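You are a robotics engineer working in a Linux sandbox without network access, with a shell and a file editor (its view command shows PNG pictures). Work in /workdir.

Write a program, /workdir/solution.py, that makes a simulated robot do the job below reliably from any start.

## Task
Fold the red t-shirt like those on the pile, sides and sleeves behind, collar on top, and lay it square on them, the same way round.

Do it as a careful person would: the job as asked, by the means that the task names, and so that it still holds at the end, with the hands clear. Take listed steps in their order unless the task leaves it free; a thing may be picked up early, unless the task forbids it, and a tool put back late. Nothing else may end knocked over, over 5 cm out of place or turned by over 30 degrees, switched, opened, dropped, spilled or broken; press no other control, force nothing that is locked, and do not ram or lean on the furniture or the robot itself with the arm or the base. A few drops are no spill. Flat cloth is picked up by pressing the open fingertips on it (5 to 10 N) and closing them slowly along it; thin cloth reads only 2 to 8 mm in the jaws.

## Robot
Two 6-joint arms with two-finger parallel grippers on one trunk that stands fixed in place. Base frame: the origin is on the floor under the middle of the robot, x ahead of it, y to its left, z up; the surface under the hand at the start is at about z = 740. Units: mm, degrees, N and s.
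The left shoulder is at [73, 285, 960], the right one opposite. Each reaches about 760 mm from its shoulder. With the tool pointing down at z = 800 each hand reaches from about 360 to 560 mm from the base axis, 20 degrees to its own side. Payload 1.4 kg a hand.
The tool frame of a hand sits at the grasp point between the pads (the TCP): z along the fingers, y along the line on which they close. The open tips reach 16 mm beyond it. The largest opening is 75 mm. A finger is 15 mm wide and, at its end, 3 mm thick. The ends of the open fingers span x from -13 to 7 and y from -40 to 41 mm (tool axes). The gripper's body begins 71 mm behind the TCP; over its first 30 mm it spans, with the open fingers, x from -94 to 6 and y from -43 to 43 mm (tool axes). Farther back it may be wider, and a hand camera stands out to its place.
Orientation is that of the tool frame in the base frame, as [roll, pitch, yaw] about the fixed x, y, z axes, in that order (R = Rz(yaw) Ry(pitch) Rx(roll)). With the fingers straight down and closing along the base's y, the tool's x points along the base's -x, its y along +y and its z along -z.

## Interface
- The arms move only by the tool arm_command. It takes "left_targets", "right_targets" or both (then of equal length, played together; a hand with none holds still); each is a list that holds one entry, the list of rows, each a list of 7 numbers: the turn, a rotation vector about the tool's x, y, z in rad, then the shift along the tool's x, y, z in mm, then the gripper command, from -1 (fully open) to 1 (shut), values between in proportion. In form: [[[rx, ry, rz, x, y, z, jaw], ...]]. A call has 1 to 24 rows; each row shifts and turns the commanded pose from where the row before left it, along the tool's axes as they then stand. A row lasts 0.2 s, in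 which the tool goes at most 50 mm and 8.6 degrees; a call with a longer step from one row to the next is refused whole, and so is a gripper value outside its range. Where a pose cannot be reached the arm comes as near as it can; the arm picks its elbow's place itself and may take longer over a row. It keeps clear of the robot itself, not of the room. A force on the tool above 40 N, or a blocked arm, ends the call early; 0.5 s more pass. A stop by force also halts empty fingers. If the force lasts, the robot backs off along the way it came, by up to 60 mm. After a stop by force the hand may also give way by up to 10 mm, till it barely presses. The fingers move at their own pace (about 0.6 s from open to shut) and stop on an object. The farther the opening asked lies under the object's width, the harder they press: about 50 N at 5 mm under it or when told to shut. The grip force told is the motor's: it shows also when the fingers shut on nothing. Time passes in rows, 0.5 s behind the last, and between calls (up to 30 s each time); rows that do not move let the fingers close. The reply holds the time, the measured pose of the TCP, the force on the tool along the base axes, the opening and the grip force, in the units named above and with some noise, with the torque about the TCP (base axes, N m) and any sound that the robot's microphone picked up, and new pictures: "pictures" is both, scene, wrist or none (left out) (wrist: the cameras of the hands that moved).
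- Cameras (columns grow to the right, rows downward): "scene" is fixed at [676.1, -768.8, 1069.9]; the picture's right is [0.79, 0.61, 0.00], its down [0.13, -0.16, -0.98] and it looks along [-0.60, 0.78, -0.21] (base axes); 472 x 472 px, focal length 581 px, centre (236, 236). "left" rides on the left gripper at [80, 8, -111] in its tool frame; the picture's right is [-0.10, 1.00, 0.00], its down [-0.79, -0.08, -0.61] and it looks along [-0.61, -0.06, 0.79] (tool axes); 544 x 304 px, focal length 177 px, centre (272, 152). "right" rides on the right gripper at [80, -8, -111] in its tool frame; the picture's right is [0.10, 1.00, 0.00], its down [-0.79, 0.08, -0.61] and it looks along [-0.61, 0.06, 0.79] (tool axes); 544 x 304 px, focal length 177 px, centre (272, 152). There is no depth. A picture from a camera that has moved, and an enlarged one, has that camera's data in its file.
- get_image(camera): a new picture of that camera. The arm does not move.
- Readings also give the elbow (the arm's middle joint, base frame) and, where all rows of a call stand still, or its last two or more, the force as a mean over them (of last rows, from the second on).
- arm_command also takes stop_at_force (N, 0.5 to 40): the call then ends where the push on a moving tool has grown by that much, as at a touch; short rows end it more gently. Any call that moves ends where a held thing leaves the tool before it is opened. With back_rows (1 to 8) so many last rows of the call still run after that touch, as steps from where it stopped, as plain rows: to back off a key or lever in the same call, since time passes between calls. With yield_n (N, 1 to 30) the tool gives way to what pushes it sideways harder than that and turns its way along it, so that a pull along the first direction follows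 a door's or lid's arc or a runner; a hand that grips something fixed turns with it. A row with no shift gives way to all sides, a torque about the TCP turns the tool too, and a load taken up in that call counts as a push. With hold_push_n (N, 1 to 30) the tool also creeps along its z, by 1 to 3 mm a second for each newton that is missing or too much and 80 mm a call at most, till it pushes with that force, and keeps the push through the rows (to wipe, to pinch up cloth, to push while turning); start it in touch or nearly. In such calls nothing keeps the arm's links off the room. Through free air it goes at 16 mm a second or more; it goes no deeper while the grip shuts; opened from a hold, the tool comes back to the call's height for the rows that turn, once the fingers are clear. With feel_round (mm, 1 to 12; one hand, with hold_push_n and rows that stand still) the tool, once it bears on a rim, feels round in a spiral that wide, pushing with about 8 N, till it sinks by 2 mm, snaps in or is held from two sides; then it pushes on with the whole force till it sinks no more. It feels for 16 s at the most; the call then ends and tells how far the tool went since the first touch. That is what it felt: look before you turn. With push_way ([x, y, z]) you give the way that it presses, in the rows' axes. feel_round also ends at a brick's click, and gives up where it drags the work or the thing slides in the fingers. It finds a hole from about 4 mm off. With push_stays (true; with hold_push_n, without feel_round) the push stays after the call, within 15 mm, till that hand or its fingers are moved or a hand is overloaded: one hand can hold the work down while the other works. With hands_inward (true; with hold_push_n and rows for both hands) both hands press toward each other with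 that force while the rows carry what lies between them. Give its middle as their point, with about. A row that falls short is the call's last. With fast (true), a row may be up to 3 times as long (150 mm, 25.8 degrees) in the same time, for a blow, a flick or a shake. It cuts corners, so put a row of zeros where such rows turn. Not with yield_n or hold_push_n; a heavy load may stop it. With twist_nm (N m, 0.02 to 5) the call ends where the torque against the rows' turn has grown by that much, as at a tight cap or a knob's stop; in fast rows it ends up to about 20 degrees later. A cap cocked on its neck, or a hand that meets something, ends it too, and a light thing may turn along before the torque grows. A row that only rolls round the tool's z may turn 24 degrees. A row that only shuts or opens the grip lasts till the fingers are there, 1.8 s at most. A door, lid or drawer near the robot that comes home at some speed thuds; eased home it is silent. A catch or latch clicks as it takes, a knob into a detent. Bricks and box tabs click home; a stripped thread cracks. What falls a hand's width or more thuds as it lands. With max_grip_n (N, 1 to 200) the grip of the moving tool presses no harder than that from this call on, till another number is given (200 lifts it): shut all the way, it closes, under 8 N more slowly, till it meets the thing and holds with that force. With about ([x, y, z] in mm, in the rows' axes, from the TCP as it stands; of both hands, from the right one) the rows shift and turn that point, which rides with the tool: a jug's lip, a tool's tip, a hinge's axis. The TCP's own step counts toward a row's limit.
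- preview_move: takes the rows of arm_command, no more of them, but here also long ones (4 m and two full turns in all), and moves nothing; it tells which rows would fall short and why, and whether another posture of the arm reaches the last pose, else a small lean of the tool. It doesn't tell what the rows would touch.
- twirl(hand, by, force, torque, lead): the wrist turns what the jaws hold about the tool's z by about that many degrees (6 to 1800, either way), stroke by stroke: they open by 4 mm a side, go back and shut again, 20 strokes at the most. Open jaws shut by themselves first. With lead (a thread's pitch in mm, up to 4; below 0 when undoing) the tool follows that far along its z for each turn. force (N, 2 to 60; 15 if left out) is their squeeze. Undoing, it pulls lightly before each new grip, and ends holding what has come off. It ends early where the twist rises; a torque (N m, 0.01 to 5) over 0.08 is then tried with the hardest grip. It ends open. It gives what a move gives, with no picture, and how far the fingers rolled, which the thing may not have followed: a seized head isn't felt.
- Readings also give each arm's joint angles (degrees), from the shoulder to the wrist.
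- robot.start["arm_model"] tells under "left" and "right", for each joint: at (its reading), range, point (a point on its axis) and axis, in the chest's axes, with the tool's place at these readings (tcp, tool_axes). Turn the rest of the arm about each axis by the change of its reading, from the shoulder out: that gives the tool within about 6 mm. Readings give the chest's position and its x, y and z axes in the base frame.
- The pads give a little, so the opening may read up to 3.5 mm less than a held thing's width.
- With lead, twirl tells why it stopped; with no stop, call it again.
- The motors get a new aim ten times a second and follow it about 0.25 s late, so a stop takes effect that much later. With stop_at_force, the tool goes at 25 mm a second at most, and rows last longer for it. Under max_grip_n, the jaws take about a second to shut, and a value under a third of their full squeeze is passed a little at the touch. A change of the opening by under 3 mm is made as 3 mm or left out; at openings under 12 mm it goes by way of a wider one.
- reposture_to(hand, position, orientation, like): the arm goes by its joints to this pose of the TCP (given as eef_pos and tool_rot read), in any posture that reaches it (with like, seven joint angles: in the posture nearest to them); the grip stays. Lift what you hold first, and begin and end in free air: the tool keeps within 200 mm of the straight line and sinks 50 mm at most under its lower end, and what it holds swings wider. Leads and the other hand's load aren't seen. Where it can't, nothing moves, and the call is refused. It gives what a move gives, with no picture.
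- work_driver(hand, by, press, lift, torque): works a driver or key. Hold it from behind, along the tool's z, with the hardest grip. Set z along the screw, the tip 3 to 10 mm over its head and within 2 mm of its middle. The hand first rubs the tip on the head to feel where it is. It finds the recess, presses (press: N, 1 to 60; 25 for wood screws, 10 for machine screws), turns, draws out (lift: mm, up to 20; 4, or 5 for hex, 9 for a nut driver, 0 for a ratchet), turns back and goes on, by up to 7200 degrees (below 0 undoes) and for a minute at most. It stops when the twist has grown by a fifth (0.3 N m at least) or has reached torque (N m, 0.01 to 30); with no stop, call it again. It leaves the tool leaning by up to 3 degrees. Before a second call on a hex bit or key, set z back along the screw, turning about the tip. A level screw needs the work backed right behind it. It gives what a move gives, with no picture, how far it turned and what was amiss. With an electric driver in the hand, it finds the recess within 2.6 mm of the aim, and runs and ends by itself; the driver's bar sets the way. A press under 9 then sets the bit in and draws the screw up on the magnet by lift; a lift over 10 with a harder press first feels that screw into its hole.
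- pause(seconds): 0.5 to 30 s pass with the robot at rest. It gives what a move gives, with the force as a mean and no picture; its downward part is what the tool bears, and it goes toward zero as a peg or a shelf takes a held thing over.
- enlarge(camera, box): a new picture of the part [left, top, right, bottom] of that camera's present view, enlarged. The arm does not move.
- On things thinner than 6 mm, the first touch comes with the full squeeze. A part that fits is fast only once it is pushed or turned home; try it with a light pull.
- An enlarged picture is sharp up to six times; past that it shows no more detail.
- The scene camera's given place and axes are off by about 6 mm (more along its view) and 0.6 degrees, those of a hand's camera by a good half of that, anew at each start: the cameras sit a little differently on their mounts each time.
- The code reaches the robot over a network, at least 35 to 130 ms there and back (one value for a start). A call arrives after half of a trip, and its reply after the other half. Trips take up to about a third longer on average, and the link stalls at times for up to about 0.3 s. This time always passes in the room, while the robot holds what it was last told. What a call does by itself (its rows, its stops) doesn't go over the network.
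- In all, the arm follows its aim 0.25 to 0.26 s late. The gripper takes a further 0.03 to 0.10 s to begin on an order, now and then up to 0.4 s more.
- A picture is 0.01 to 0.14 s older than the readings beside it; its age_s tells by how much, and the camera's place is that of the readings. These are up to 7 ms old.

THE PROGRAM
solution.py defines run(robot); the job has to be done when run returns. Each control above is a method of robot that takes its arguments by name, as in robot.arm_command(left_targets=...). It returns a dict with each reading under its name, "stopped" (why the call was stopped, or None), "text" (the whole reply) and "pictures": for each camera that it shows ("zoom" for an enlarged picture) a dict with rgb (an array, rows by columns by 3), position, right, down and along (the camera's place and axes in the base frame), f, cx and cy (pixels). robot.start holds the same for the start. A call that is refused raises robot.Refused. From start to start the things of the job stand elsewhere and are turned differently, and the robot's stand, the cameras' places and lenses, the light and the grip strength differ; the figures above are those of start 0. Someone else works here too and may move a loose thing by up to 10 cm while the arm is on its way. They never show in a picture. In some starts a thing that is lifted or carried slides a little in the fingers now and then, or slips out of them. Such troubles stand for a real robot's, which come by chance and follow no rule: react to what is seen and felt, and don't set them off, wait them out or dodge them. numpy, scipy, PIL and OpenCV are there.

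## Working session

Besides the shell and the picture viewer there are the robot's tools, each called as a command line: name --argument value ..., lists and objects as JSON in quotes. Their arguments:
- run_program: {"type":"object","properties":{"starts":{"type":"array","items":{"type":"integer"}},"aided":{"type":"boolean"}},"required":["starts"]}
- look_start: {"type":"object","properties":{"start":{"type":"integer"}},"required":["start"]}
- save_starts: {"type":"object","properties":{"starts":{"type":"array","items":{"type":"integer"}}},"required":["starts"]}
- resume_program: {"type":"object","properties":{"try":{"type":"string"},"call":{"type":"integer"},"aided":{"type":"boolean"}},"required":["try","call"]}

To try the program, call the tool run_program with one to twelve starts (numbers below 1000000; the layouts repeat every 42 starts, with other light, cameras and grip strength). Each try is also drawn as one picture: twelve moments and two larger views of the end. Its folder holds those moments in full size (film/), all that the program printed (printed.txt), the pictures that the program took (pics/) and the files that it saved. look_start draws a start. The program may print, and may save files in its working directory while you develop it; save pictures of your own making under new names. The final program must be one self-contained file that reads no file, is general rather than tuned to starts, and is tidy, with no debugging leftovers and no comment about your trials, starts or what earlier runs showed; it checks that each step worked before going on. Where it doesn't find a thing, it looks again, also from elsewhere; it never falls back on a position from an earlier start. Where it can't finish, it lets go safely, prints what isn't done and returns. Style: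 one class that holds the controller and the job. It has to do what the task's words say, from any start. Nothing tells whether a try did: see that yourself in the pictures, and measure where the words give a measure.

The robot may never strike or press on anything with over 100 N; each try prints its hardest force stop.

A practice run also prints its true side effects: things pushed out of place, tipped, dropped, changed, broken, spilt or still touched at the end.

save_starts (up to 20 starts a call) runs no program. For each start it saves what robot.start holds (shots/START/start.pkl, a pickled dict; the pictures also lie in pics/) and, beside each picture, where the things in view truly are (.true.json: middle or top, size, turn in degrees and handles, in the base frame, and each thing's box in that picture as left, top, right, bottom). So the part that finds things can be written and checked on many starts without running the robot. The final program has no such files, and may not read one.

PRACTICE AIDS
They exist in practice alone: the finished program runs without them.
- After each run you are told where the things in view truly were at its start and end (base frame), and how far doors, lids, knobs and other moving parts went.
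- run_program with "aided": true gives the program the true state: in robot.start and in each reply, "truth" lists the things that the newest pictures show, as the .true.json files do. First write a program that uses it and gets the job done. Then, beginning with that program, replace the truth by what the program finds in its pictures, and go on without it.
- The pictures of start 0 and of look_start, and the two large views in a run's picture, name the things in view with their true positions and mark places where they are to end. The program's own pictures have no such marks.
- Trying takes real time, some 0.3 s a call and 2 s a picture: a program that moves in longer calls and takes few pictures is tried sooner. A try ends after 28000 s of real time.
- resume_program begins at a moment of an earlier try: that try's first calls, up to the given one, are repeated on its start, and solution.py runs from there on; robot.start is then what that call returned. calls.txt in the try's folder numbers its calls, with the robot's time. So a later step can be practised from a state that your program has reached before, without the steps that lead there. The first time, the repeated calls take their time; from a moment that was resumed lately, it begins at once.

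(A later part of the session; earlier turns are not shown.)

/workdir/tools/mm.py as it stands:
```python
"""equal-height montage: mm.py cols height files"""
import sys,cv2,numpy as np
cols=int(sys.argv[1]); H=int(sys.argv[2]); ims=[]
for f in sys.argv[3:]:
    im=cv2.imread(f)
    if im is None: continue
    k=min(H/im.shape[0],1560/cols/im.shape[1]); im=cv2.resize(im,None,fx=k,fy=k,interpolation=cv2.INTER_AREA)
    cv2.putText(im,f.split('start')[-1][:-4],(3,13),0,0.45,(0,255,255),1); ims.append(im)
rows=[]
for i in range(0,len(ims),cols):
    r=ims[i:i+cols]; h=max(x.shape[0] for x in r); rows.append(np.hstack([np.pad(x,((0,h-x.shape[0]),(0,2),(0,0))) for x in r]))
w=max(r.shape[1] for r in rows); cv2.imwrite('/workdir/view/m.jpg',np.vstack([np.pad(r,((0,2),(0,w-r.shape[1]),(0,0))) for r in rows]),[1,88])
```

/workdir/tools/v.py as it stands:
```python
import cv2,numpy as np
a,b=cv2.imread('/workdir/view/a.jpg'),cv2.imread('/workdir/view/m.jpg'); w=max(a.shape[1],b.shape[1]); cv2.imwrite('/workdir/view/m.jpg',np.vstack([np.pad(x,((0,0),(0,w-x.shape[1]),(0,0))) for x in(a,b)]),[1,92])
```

```bash
cd /workdir; for s in 134 135 136 137 141 133 139 140 144; do echo "== $s"; grep -E " (sleeve|strip|lift|end|drag|hem) " runs/017_start$s/log.txt | cut -c1-210; done; cat tools/ch.py | head -40
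```

```text
== 134
277 sleeve pinch r [98, -175, 21] slide [  4.  -2. -14.] r 454 t 4.2 3.7 55.7
280 sleeve edge 104.0 [96, -46, 25]
291 sleeve pinch r [94, 194, 18] slide [ -0.   0. -14.] r 276 t 4.2 4.3 59.9
294 sleeve edge 104.0 [87, 24, 27]
304 strip neck [-10, 22] -2.9 misfit 0.50 [[285, 252, 9], [387, -24, 2], [120, 6, 11], [104, -8, 44], [21, 0, 2]]
304 strip edges [90 84 70 53 35 22 24 29] [ 82  94 110 128 145 181 237 167]
  stopped drag stopped in row 10 (right hand): the held thing left the tool; the commanded pose is now the measured one
318 drag pinch r [41, 67, 22] slide [ -2.   4. -13.] r 261 t 9.5 4.0 16.1
327 strip neck [4, -12] -14.8 misfit 0.44 [[279, 248, 2], [390, -20, 4], [114, 9, 10], [103, -22, 40], [22, 3, 2]]
327 strip edges [91 85 73 58 42 29  0  0] [ 84  98 116 135 151 197 224 141]
347 lift pinch l [41, 64, 26] slide [ 2. -2. -8.] r 624 t 6.0 3.1 60.1
351 lift pinch r [42, -53, 20] slide [  4.   4. -11.] r 230 t 3.9 6.5 40.0
359 lift [[-28, 55, 397], [-26, -61, 399]] [[14, 82, 95], [10, -21, 57], [1, -24, 340], [30, -11, 357], [-50, -8, 362]] [2.8, 6.2]
361 lift [[-137, 59, 204], [-138, -54, 202]] [[-24, 92, -10], [5, -26, 10], [-104, -17, 138], [-78, -4, 157], [-159, 0, 169]] [2.8, 5.9]
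363 lift [[41, 61, 36], [37, -60, 33]] [[-24, 96, -13], [4, -31, 4], [19, -21, 10], [66, 0, 9], [-4, 1, 31]] [2.8, 5.9]
377 end [[-63, 406, 184], [-30, -322, 181]] [[-25, 96, -15], [4, -31, 4], [18, -21, 11], [66, 1, 9], [38, -10, 34]] [0.0, 29.8]
377 end box [[-92, -79, 16], [106, -83, 22], [81, 65, 19], [-70, 113, 6]] 846.0 [-1, 0, -8]
== 135
263 sleeve pinch r [126, -196, 20] slide [ -0.  -2. -14.] r 450 t 4.2 4.6 58.8
266 sleeve edge 104.0 [122, -29, 26]
275 sleeve pinch r [108, 194, 18] slide [ -1.  -0. -14.] r 280 t 3.4 3.0 51.1
278 sleeve edge 100.0 [103, 21, 30]
287 strip neck [-8, -4] 15.7 misfit 0.17 [[377, 167, 3], [394, -85, 5], [128, 44, 16], [112, 0, 34], [-1, 2, 2]]
287 strip edges [77 76 75 73 71 68 79 94] [ 96  98  98  97 101 108 111 150]
298 drag pinch r [41, 73, 21] slide [  8.   2. -17.] r 217 t 4.2 2.3 59.4
308 strip neck [-19, -17] 7.9 misfit 0.16 [[377, 171, 2], [399, -80, 5], [127, 50, 16], [109, 8, 33], [-2, 4, 2]]
308 strip edges [74 76 75 74 71 68  0  0] [102 102 101 102 106 110   0   0]
325 lift pinch l [47, 63, 25] slide [ -1.   3. -11.] r 619 t 5.1 3.4 54.1
329 lift pinch r [47, -37, 21] slide [ -1.   3. -12.] r 228 t 4.2 4.6 45.9
336 lift [[-25, 50, 394], [-29, -50, 397]] [[56, 51, 42], [29, -43, 51], [-12, 12, 324], [20, 3, 355], [-69, 3, 372]] [3.4, 4.6]
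339 lift [[-136, 51, 200], [-135, -44, 200]] [[54, 33, 4], [25, -37, 4], [-115, 13, 122], [-89, -1, 156], [-179, 7, 175]] [3.4, 4.2]
341 lift [[32, 50, 33], [31, -56, 34]] [[55, 35, 4], [30, -37, 7], [-12, 1, 33], [17, 4, 3], [-2, -3, 50]] [3.4, 4.2]
360 end [[-56, 398, 185], [-34, -338, 182]] [[55, 35, 4], [28, -41, 9], [-14, 2, 34], [15, 3, 3], [76, -7, 4]] [0.0, 30.4]
360 end box [[-107, 59, 25], [-95, -93, 17], [87, -73, 26], [77, 87, 20]] 833.0 [3, 2, -8]
== 136
209 sleeve pinch r [117, -195, 19] slide [  4.  -1. -16.] r 434 t 8.3 7.2 6.7
213 sleeve edge 102.0 [114, -27, 24]
224 sleeve pinch r [116, 194, 20] slide [  0.   2. -16.] r 295 t 4.6 3.1 53.1
227 sleeve edge 104.0 [114, 24, 31]
237 strip neck [-9, 7] 17.2 misfit 0.12 [[371, 148, 2], [399, -76, 18], [105, 13, 14], [93, 22, 45], [1, 3, 2]]
237 strip edges [ 78  79  78  77  73  90 104 115] [ 88  87  87  86  86  87  97 139]
246 drag pinch r [43, 65, 21] slide [  2.   1. -16.] r 216 t 4.2 3.5 53.9
257 strip neck [-6, -8] 11.9 misfit 0.13 [[366, 159, 2], [406, -62, 18], [104, 19, 13], [84, 26, 42], [1, 5, 2]]
257 strip edges [79 81 79 77 70 83  0  0] [91 88 87 88 89 93  0  0]
274 lift pinch l [41, 59, 26] slide [ -2.   1. -11.] r 614 t 5.8 5.1 42.3
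278 lift pinch r [42, -54, 20] slide [ -1.   2. -12.] r 247 t 4.5 4.3 43.4
286 lift [[-26, 59, 397], [-27, -59, 399]] [[27, 70, 56], [1, -13, 45], [3, 9, 352], [36, 1, 376], [-52, 4, 370]] [4.9, 4.2]
288 lift [[-133, 60, 203], [-136, -54, 204]] [[18, 75, 4], [4, -5, 4], [-103, 15, 150], [-79, -16, 167], [-161, 11, 173]] [4.9, 4.2]
291 lift [[37, 57, 36], [36, -60, 33]] [[22, 73, 4], [5, -10, 4], [15, 5, 17], [49, -10, 3], [6, 5, 47]] [4.9, 4.2]
306 end [[-83, 365, 184], [-17, -361, 179]] [[22, 74, 4], [5, -10, 4], [14, 5, 21], [49, -10, 3], [55, -1, 49]] [0.0, 30.2]
306 end box [[-103, 61, 28], [-91, -93, 19], [81, -72, 6], [88, 71, 25]] 848.0 [2, 0, -8]
== 137
189 sleeve pinch r [114, -194, 19] slide [  4.  -2. -12.] r 456 t 4.1 3.5 60.1
192 sleeve edge 106.0 [98, -29, 27]
201 sleeve pinch r [95, 194, 19] slide [ -1.   0. -14.] r 262 t 4.1 3.5 60.0
204 sleeve edge 101.0 [78, 22, 30]
214 strip neck [-11, 7] 8.4 misfit 0.23 [[362, 169, 3], [378, -103, 12], [81, 17, 15], [80, 8, 39], [-3, 6, 2]]
214 strip edges [ 79  77  70  63  54  60  78 101] [ 90  90  96  98 104 113 123 162]
230 drag pinch r [40, 68, 21] slide [  6.   2. -15.] r 225 t 13.0 8.1 10.6
242 strip neck [-17, 1] -7.4 misfit 0.21 [[357, 179, 2], [381, -90, 12], [76, 18, 18], [79, 9, 39], [-2, 6, 2]]
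242 strip edges [83 79 72 62 51 53 67 87] [ 84  91  98 105 112 124  40   0]
261 lift pinch l [33, 72, 23] slide [  4.  -1. -10.] r 595 t 5.1 4.6 54.8
264 lift pinch r [33, -59, 19] slide [ -1.   2. -10.] r 198 t 3.8 4.3 56.7
272 lift [[-28, 65, 406], [-33, -67, 406]] [[55, 78, 59], [29, 11, 53], [7, 27, 375], [41, 5, 361], [-53, 2, 385]] [4.3, 4.1]
274 lift [[-133, 66, 212], [-130, -64, 210]] [[49, 49, 13], [27, -11, 11], [-98, 33, 172], [-62, 8, 158], [-157, 4, 192]] [4.3, 4.1]
276 lift [[42, 66, 37], [43, -69, 32]] [[50, 49, 8], [34, -6, 6], [35, 47, 15], [38, 39, 6], [19, 3, 36]] [4.3, 4.1]
296 end [[-30, 414, 184], [-68, -317, 182]] [[49, 50, 8], [34, -5, 8], [35, 48, 21], [37, 39, 7], [107, 6, 19]] [0.0, 30.2]
296 end box [[-113, 70, 22], [-109, -76, 10], [109, -71, 25], [104, 77, 30]] 838.0 [5, 5, -8]
== 141
206 hem pinch r [343, -124, 16] slide [ 2. -0. -8.] r 582 t 4.3 3.2 38.9
218 sleeve pinch r [117, -195, 18] slide [  2.  -1. -13.] r 448 t 4.5 3.6 51.6
221 sleeve edge 105.0 [115, -22, 26]
233 hem pinch r [343, 124, 15] slide [  1.  -0. -11.] r 515 t 4.1 2.9 52.0
249 sleeve pinch r [117, 194, 21] slide [ -2.  -4. -17.] r 292 t 8.7 2.9 51.8
252 sleeve edge 102.0 [113, 19, 28]
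262 strip neck [9, 9] 11.8 misfit 0.15 [[422, 65, 20], [411, 5, 16], [113, 40, 20], [134, -45, 25], [3, 4, 2]]
262 strip edges [78 79 80 79 78 71 62 45] [ 78  82  86  89  92 104 112 118]
269 drag pinch r [40, 62, 21] slide [  2.   3. -15.] r 239 t 4.4 4.3 52.1
280 strip neck [-13, -6] 3.1 misfit 0.12 [[425, 56, 19], [415, 5, 17], [113, 48, 20], [100, -43, 21], [4, 6, 2]]
280 strip edges [76 77 78 77 76 70  0  0] [ 84  86  89  94 100 106   0   0]
295 lift pinch l [34, 68, 25] slide [ 5. -4. -7.] r 602 t 4.7 4.3 49.6
300 lift pinch r [34, -61, 20] slide [  2.   6. -10.] r 235 t 4.6 3.2 49.8
307 lift [[-26, 66, 405], [-26, -68, 405]] [[79, 33, 56], [12, -2, 42], [12, 39, 351], [19, -23, 358], [-53, 6, 388]] [4.3, 3.2]
309 lift [[-135, 66, 209], [-137, -63, 211]] [[55, 25, 9], [12, -6, 32], [-97, 41, 146], [-87, -19, 151], [-159, 10, 190]] [4.3, 3.2]
312 lift [[46, 65, 36], [44, -70, 33]] [[56, 22, 7], [18, -4, 10], [9, 23, 21], [25, -29, 10], [23, 9, 42]] [4.3, 3.2]
326 end [[-101, 387, 180], [-29, -344, 184]] [[56, 23, 7], [18, -3, 11], [8, 23, 23], [25, -29, 12], [110, 8, 3]] [0.0, 30.2]
326 end box [[-123, 44, 13], [-109, -97, 12], [115, -55, 17], [97, 84, 9]] 839.0 [-2, 2, -8]
== 133
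383 sleeve pinch r [116, -197, 19] slide [  2.  -2. -15.] r 442 t 4.6 3.9 59.3
386 sleeve edge 105.0 [114, -29, 28]
400 sleeve pinch r [95, 195, 18] slide [ -2.  -2. -14.] r 293 t 8.2 2.8 59.0
402 sleeve edge 104.0 [90, 23, 31]
412 strip neck [-14, -6] 18.1 misfit 0.18 [[420, 71, 5], [375, -144, 12], [123, 8, 12], [111, 3, 22], [3, 3, 2]]
412 strip edges [ 77  79  82  82  81  92 123 149] [ 95  96  94  91  91  92  95 100]
424 drag pinch r [39, 70, 22] slide [  8.   3. -17.] r 220 t 4.5 3.0 58.8
434 strip neck [-15, -15] 13.2 misfit 0.14 [[422, 78, 5], [384, -138, 13], [125, 9, 13], [110, 1, 27], [3, 4, 2]]
434 strip edges [77 78 81 82 78 83  0  0] [99 99 94 93 94 91  0  0]
451 lift pinch l [33, 75, 24] slide [ 2.  4. -4.] r 603 t 4.7 3.5 59.2
456 lift pinch r [34, -56, 19] slide [ -0.   4. -11.] r 246 t 4.4 3.9 59.2
463 lift [[-26, 67, 406], [-30, -65, 402]] [[53, 37, 44], [13, -54, 35], [0, 18, 316], [10, 2, 349], [-61, 1, 389]] [3.5, 3.9]
465 lift [[-137, 66, 209], [-133, -60, 214]] [[45, 46, 7], [17, -53, 6], [-102, 24, 120], [-90, 3, 147], [-168, 2, 192]] [3.5, 3.7]
468 lift [[48, 66, 35], [43, -70, 32]] [[53, 43, 6], [22, -53, 4], [-18, 23, 27], [17, 12, 5], [22, 0, 44]] [3.5, 3.7]
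487 end [[-11, 376, 183], [-70, -359, 183]] [[52, 43, 6], [21, -53, 4], [-18, 23, 28], [17, 11, 6], [107, 5, 4]] [0.0, 29.7]
487 end box [[-81, 75, 32], [-89, -121, 13], [83, -76, 12], [87, 89, 29]] 830.0 [-1, 3, -8]
== 139
499 sleeve pinch r [127, -190, 20] slide [  1.  -0. -13.] r 427 t 3.4 2.8 55.8
502 sleeve edge 104.0 [110, -34, 27]
512 sleeve pinch r [125, 194, 18] slide [ -1.  -2. -15.] r 311 t 4.1 4.2 50.5
515 sleeve edge 103.0 [110, 28, 28]
524 strip neck [-13, -6] 19.9 misfit 0.09 [[388, 113, 4], [340, -153, 13], [109, -4, 18], [110, -32, 33], [5, -1, 2]]
524 strip edges [ 86  79  86  88  89  92 128 130] [90 87 81 73 71 67 67 92]
541 drag pinch r [42, 62, 21] slide [  7.   2. -17.] r 207 t 13.0 6.4 6.0
550 strip neck [-15, -6] 14.1 misfit 0.11 [[381, 127, 3], [353, -138, 13], [108, 2, 20], [106, -27, 33], [7, 1, 2]]
550 strip edges [92 84 89 88 87 85  0  0] [90 85 79 77 77 75  0  0]
567 lift pinch l [46, 48, 26] slide [-0.  1. -9.] r 623 t 5.6 4.0 55.8
576 lift pinch r [47, -52, 19] slide [ -1.   3. -11.] r 240 t 8.9 7.6 7.4
584 lift [[-26, 50, 394], [-25, -51, 391]] [[36, 52, 55], [32, -2, 62], [20, 10, 382], [-1, 78, 370], [-46, 5, 358]] [4.0, 5.2]
586 lift [[-134, 50, 198], [-135, -43, 199]] [[37, 59, 4], [28, -16, 11], [-89, 9, 177], [-101, 63, 163], [-161, 9, 166]] [4.0, 5.2]
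589 lift [[34, 49, 37], [32, -53, 35]] [[39, 60, 4], [39, -22, 5], [47, -4, 3], [35, 57, 12], [3, 7, 44]] [4.0, 5.2]
603 end [[-64, 373, 184], [-76, -360, 180]] [[39, 60, 4], [40, -22, 6], [47, -4, 3], [34, 57, 13], [40, -3, 41]] [0.0, 30.2]
603 end box [[-109, 52, 12], [-88, -98, 16], [88, -77, 18], [85, 78, 19]] 853.0 [0, 3, -8]
== 140
== 144
397 sleeve pinch r [93, -177, 16] slide [ -1.   0. -13.] r 412 t 13.4 6.6 8.8
399 sleeve edge 97.0 [79, -53, 24]
414 sleeve pinch r [99, 193, 19] slide [ -2.  -4. -15.] r 304 t 8.7 4.9 15.4
417 sleeve edge 102.0 [81, 36, 30]
427 strip neck [-15, 6] -0.2 misfit 0.33 [[313, 240, 9], [386, -22, 19], [65, 32, 11], [84, 3, 23], [9, 0, 1]]
427 strip edges [89 80 69 55 45 45 44 43] [ 97 104 114 129 142 163 220 183]
434 drag pinch r [43, 74, 20] slide [ -2.   1. -15.] r 249 t 4.1 2.8 53.5
445 strip neck [5, -15] 3.8 misfit 0.49 [[329, 195, 5], [383, -69, 19], [66, 16, 10], [79, -4, 25], [5, -15, 1]]
445 strip edges [104  98  91  80  77  80  84   0] [ 87  91  97 106 116 126  31   0]
465 lift pinch l [40, 54, 24] slide [-2.  1. -7.] r 620 t 8.0 5.9 7.6
475 lift pinch r [40, -61, 19] slide [  3.   4. -12.] r 258 t 9.5 4.2 50.0
482 lift [[-26, 56, 398], [-26, -62, 402]] [[23, 40, 87], [-9, 1, 75], [-16, 0, 396], [14, 12, 393], [-55, -19, 358]] [4.2, 4.2]
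484 lift [[-132, 58, 202], [-136, -51, 202]] [[17, 49, 11], [-2, 10, 9], [-122, 7, 187], [-91, 17, 189], [-169, -10, 163]] [4.2, 4.2]
487 lift [[40, 60, 35], [34, -62, 32]] [[29, 53, 4], [1, 11, 5], [54, 1, 28], [72, 28, 14], [-9, -17, 45]] [4.2, 4.2]
501 end [[-36, 368, 186], [-46, -368, 183]] [[29, 52, 4], [0, 12, 6], [72, 3, 20], [81, 27, 11], [18, -21, 42]] [0.0, 30.1]
501 end box [[-104, 67, 26], [-72, -90, 14], [95, -87, 8], [101, 78, 32]] 844.0 [-2, 1, -8]
"""charts of saved views: ch.py cols scale files"""
import sys,pickle; sys.path[:0]=['/workdir/dev','/workdir/tools']
from core import *
def load(f):
    d=pickle.load(open(f.replace('.png','.pkl'),'rb')); d['view']=View(**d['view']); return d
def px(p): return (int(p[0]-CHART_ORIGIN[0]),int(p[1]-CHART_ORIGIN[1]))
def crop(im,x=(190,740),y=(-640,-100)): return np.ascontiguousarray(im[y[0]+1060:y[1]+1060,x[0]-100:x[1]-100].transpose(1,0,2)[::-1,::-1,::-1])
def grid(ims,cols,scale,names=None):
    ims=[cv2.resize(i,None,fx=scale,fy=scale,interpolation=cv2.INTER_AREA) for i in ims]
    if names:
        for i,n in zip(ims,names): cv2.putText(i,n,(3,13),0,.45,(0,255,255),1)
    ims+=[0*ims[0]]*(-len(ims)%cols); cv2.imwrite('/workdir/view/m.jpg',np.vstack([np.hstack(ims[i:i+cols]) for i in range(0,len(ims),cols)]),[1,88])
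def name(f): return f.split('start')[-1][:-4]
if __name__=='__main__':
    ims=[]
    for f in sys.argv[3:]:
        d=load(f); end='_end' in f or '_pile' in f; rgb=chart(d['view'],800 if end else TABLE+4)[0]; T=d['things'].get('shirt')
        if T:
            for c in T['own_corners']+[T['neck']]: cv2.circle(rgb,px(np.array(c)+d['off']),3,(0,255,0),1)
        ims.append(crop(rgb,(190,550),(-220,160)) if end else crop(rgb))
    grid(ims,int(sys.argv[1]),float(sys.argv[2]),[name(f) for f in sys.argv[3:]])
```

```bash
cd /workdir; python3 tools/ch.py 6 0.55 $(for s in 133 135 136 137 141 139; do ls runs/017_start$s/*_flat.pkl | tail -1; done) $(for s in 133 135 136 137 141 139; do ls runs/017_start$s/*_strip.pkl | head -1; done); cp view/m.jpg view/a.jpg;  python3 tools/ch.py 6 0.78 $(for s in 133 135 136 137 141 139; do ls runs/017_start$s/*_end.pkl | tail -1; done); python3 tools/v.py
```

```text
(no output)
```

View /workdir/view/m.jpg

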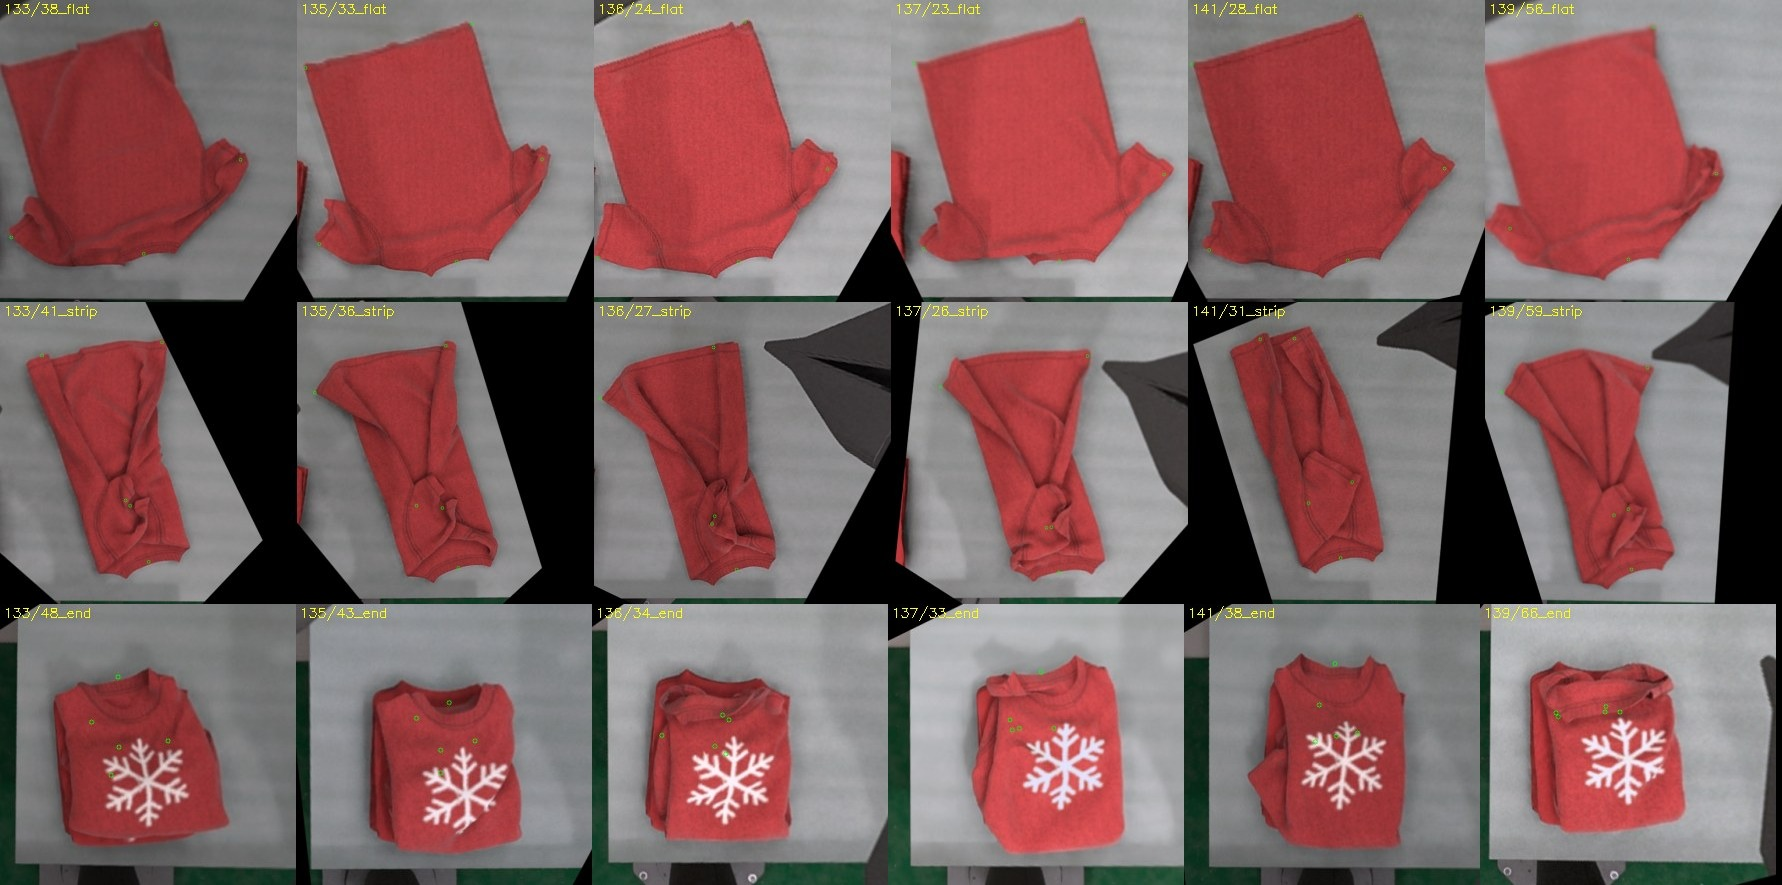

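```bash
cd /workdir; python3 tools/mm.py 6 330 $(for s in 141 133 137; do ls runs/017_start$s/*_scene.png; ls runs/017_start$s/*_lift.png; ls runs/017_start$s/*_end.png;  done) ; ls runs/017_start141/ | tail -22 | tr '\n' ' '
```

```text
35_lift_scene.png 36_lift.pkl 36_lift.png 37_lift.pkl 37_lift.png 38_end.pkl 38_end.png 39_end_scene.png 40_basket.pkl 40_basket.png 41_basket.pkl 41_basket.png 42_basket.pkl 42_basket.png calls.txt film film.png log.txt pics printed.txt solution.py trace.txt 
```

View /workdir/view/m.jpg

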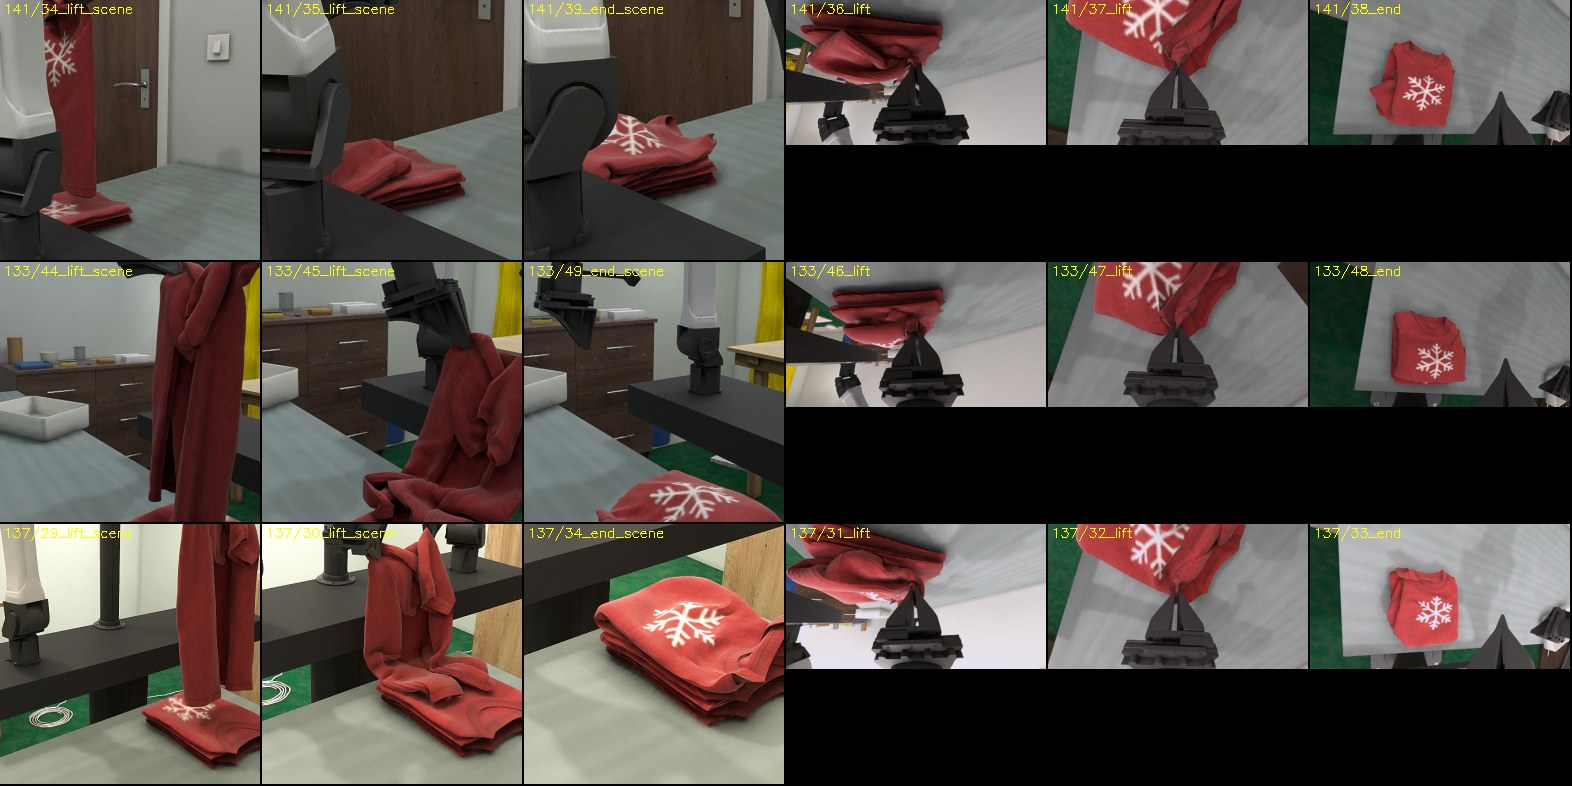

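```bash
cd /workdir; cp dev/core.py dev/core17.py; cp dev/lab.py dev/lab17.py; cp solution.py dev/exp17.py; python3 tools/chk.py flat 016; python3 tools/chk.py flat 017 | cut -c1-150; cat tools/f.py dev/fake.py
```

```text
124/25_flat False 2.13 16.9 true 17.9 [24.  3.  4.] collar 0.50 [ 1. -9.  0.] [array([ 84., 183.]), array([ 76., 187.])]
125/27_flat False 0.82 17.6 true 17.2 [3. 1. 2.] collar 0.15 [ 1. -0.  0.] [array([135., 176.]), array([111., 194.])]
127/26_flat False 0.87 17.3 true 17.3 [6. 0. 2.] collar 0.15 [ 1. -2.  0.] [array([115., 188.]), array([106., 192.])]
128/24_flat False 1.49 17.4 true 17.5 [3. 1. 3.] collar 0.40 [ 2. -1.  0.] [array([117., 194.]), array([114., 193.])]
129/24_flat False 0.82 18.0 true 18.2 [-2.  7.  2.] collar 0.18 [-0.  1.  0.] [array([126., 176.]), array([120., 194.])]
130/24_flat False 1.06 14.2 true 13.6 [-1.  5.  2.] collar 0.16 [ 0. -2.  0.] [array([120., 193.]), array([120., 194.])]
131/27_flat False 0.76 16.2 true 15.8 [ 3. -1.  2.] collar 0.18 [ 1. -2.  0.] [array([119., 194.]), array([116., 190.])]
133/28_flat False 2.00 14.1 true 18.2 [13. -2.  2.] collar 0.44 [-0. -3.  0.] [array([ 94., 194.]), array([ 91., 194.])]
133/29_flat False 2.30 19.8 true 24.9 [ 40. -12.   2.] collar 0.74 [3. 7. 0.] [array([ 66., 194.]), array([ 60., 182.])]
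133/30_flat False 3.63 50.9 true 22.9 [168.  60.   2.] collar 1.13 [ -2. -25.   0.] [np.int64(0), array([176., 194.])]
133/38_flat False 1.20 16.6 true 17.8 [3. 2. 2.] collar 0.34 [ 1. -3.  0.] [array([116., 194.]), array([ 95., 193.])]
134/37_flat False 1.70 19.4 true 18.6 [20.  7.  2.] collar 0.58 [6. 9. 0.] [array([ 99., 176.]), array([ 92., 194.])]
135/33_flat False 0.57 17.7 true 17.6 [-1. -2.  2.] collar 0.16 [-0. -3.  0.] [array([124., 194.]), array([108., 194.])]
136/24_flat False 0.67 19.0 true 18.8 [0. 3. 2.] collar 0.17 [ 1. -2.  0.] [array([117., 194.]), array([116., 194.])]
137/23_flat False 1.36 15.9 true 15.7 [3. 7. 5.] collar 0.67 [8. 0. 0.] [array([113., 194.]), array([ 95., 194.])]
138/23_flat False 2.15 11.2 true 18.9 [ -4. -31.   2.] collar 0.34 [ 0. -6.  0.] [array([ 98., 194.]), array([ 68., 162.])]
138/24_flat False 4.88 -13.6 true 5.9 [-81.   4.  69.] collar 0.57 [ 0. 12.  0.] [np.int64(0), np.int64(0)]
139/24_flat False 1.93 15.8 true 19.5 [ 14. -21.   2.] collar 0.54 [ -2. -18.   0.] [array([107., 194.]), array([ 85., 186.])]
139/25_flat False 2.45 28.6 true 24.5 [73. 19.  2.] collar 0.88 [3. 1. 0.] [np.int64(0), array([ 70., 194.])]
139/26_flat False 2.89 16.9 true 20.6 [68. -1.  2.] collar 1.28 [1. 1. 0.] [array([ 64., 171.]), array([ 66., 176.])]
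139/56_flat False 1.00 15.9 true 16.0 [ 8. -4.  2.] collar 0.11 [ 3. -3.  0.] [array([126., 189.]), array([124., 194.])]
140/55_flat False 1.49 19.4 true 19.1 [27.  6.  2.] collar 0.84 [13. 42.  0.] [array([ 90., 187.]), array([ 98., 194.])]
140/56_flat False 2.36 20.7 true 15.8 [69. 25.  2.] collar 0.52 [  0. -15.   0.] [array([ 46., 170.]), array([ 64., 194.])]
140/57_flat False 3.19 -45.5 true 7.4 [175.  29.   2.] collar 1.54 [ 3. 12.  0.] [np.int64(0), array([159., 194.])]
141/28_flat False 0.94 16.8 true 18.0 [1. 3. 2.] collar 0.18 [-1.  0.  0.] [array([117., 194.]), array([116., 194.])]
142/23_flat False 2.09 10.5 true 17.7 [  0. -34.   2.] collar 0.22 [ -5. -34.   0.] [array([ 95., 183.]), array([ 55., 166.])]
142/24_flat False 3.66 -91.6 true -4.2 [197. -56.  67.] collar 0.57 [-49.   1.   0.] [np.int64(0), np.int64(0)]
142/66_flat True 1.88 15.1 true 13.8 [16.  6.  2.] collar 0.85 [ 8. -0.  0.] [array([100., 188.]), array([ 82., 194.])]
142/67_flat False 5.67 -3.3 true -29.8 [208. 101. 107.] collar 1.43 [ 168. -124.    0.] [np.int64(0), np.int64(0)]
143/77_flat True 5.32 -3.1 true 156.2 [ -1. -36.   2.] collar 2.05 [ 6. 10.  0.] [np.int64(0), np.int64(0)]
143/78_flat True 5.64 -10.6 true 133.9 [ -2. -37.   2.] collar 2.09 [6. 0. 0.] [np.int64(0), np.int64(0)]
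144/23_flat False 2.14 13.1 true 16.8 [  6. -25.   2.] collar 0.35 [ -4. -24.   0.] [array([104., 194.]), array([ 54., 194.])]
144/24_flat False 2.55 29.1 true 25.2 [85. 12.  2.] collar 1.11 [3. 1. 0.] [np.int64(0), array([ 68., 194.])]
144/25_flat False 3.65 23.8 true 7.0 [101. -60.   2.] collar 0.40 [ 1. -2.  0.] [array([134., 194.]), np.int64(0)]
144/35_flat False 1.73 17.3 true 15.1 [13. 11.  2.] collar 0.33 [ 5. 12.  0.] [array([ 94., 178.]), array([ 98., 193.])]
import sys; sys.path.insert(0,'/workdir/dev')
from dry import *
FAIL=os.environ.get('FAIL','')
class D(solution.Exp):
    fails=0
    def snap(s,h,points=None): return None
    def survey(s,N,U,V):
        s.jaw={h:0. for h in SIDE}; s.swing({"left": s.solve("left", vec(380, 70, 1000), tool(-70, 25))}); s.look('right',region(N,U,V,TABLE))
        h=[(0,0),(-3,25),(-13,51),(33,132),(92,238),(185,198),(169,162),(418,152)] if s.tag in('first','flat','regrip') else [(0,0),(-3,25),(-13,51),(8,88),(410,95)]
        pts=h+[(u,-v) for u,v in h[::-1]]
        if s.tag=='regrip': pts=[(0,0),(-13,51),(92,238),(185,198),(420,110),(110,-200),(33,-132),(-13,-51)]; N=Place(vec(297,-400,740),35)
        return filled(np.int32([spot(N,u,v,0)[:2]-CHART_ORIGIN for u,v in pts]),CHART_SIZE[::-1]),False
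    def check_hold(s,*h):
        if s.tag==FAIL and s.fails<2: s.fails+=1; raise Setback('test')
    def calibrate(s):
        s.jaw={h:0. for h in SIDE}; s.rest(*SIDE); return np.array(s.things['pile']['centre'])-[52,0,0]
    def find_pile(s,n): s.look('left',area(n,150,150,780)); P=s.things['pile']; return Place(level(P['centre'],PILE_TOP),P['yaw']+90)
    def find_basket(s,n,*a):
        s.look('right',area(n.middle,150,130,790)); B=s.things['basket']; return Place(level(B['centre'],RIM),(B['yaw']+90)%180-90) if n is BASKET_ZONE else n
    def take_from_basket(s,b):
        old=core.chart; rgb=np.zeros(CHART_SIZE[::-1]+(3,),np.uint8); cv2.fillPoly(rgb,[np.int32([spot(b,u,v,0)[:2]-CHART_ORIGIN for u,v in((-89,-53),(60,-60),(60,60),(-40,60))])],(200,50,50))
        core.chart=lambda *a:(rgb,None); r=super().take_from_basket(b); core.chart=old; return r
    def inspect(s): s.rest('right'); s.look("left", area(s.pile.middle, 160, 150, PILE_TOP + 10)); s.rest('left')
    def sight_low_tip(s,b=None):
        p,R=s.pose('left'); e=p+R@vec(80,0,-127); s.things['shirt']['own_corners'][0]=[410,-170,950]; return e,unit(vec(410,-170,950)-e)
import traceback
for n in map(int,sys.argv[1:]):
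    os.makedirs(f'/tmp/fk/start{n}',exist_ok=True); os.chdir(f'/tmp/fk/start{n}'); f=Fake(n); j=f.job=D(f); print('=====',n,j.things['pile']['centre'],j.things['pile']['yaw']+90,end=' ')
    try: j.job()
    except Exception: print('Error',j.tag,traceback.format_exc()[-350:].replace('\n',' '))
    print('===== t',round(f.st['time']))
"""kinematic stand-in, to check that a program's moves are reachable and rows legal"""
import sys,os; sys.path.insert(0,'/workdir/dev')
from base import *
import json
class Fake:
    class Refused(Exception): pass
    def __init__(s,n):
        s.start=pickle.load(open(f'/workdir/shots/{n%42}/start.pkl','rb')); T={}
        for c in ['left','right']:
            for t in json.load(open(f'/workdir/shots/{n%42}/pics/000_{c}.true.json'))['things']: T[(t['name'],tuple(t['centre']))]=t
        s.start['truth']=list(T.values()); s.st=dict(s.start); s.hook=None; s.verbose=True
    def arm_command(s,left_targets=None,right_targets=None,**kw):
        k=3 if kw.get('fast') else 1; n=0
        for h,t in (('left',left_targets),('right',right_targets)):
            if t is None: continue
            assert len(t[0])<=24; n=len(t[0])
            p=np.array(s.st[h+'_eef_pos'],float); R=Rot.from_euler('xyz',s.st[h+'_tool_rot'],degrees=True).as_matrix(); worst=99
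            for r in t[0]:
                r=np.array(r); assert np.linalg.norm(r[3:6])<=50*k and np.degrees(np.linalg.norm(r[:3]))<=8.6*k and abs(r[6])<=1,r
                p=p+R@r[3:6]; R=R@Rot.from_rotvec(r[:3]).as_matrix(); worst=min(worst,margin(h,p,R))
            if worst<1: print('FAKE margin',h,worst,p,ik(h,p,R))
            s.st[h+'_eef_pos']=p.round(1).tolist(); s.st[h+'_tool_rot']=Rot.from_matrix(R).as_euler('xyz',degrees=True).round(2).tolist()
            s.st[h+'_opening']=max(4,(1-r[6])*37.5); q=ik(h,p,R)
            if q is not None: s.st[h+'_joint angles']=np.insert(q,2,0).tolist()
        s.st['time']+=0.2*n+0.6
        if s.hook: s.hook(s)
        return dict(s.st,stopped=None)
    def get_image(s,camera): return dict(s.st,stopped=None)
    def enlarge(s,camera,box): return dict(s.st,stopped=None,pictures={'zoom':s.start['pictures'][camera]})
    def pause(s,seconds): s.st['time']+=seconds; return dict(s.st,stopped=None)
```

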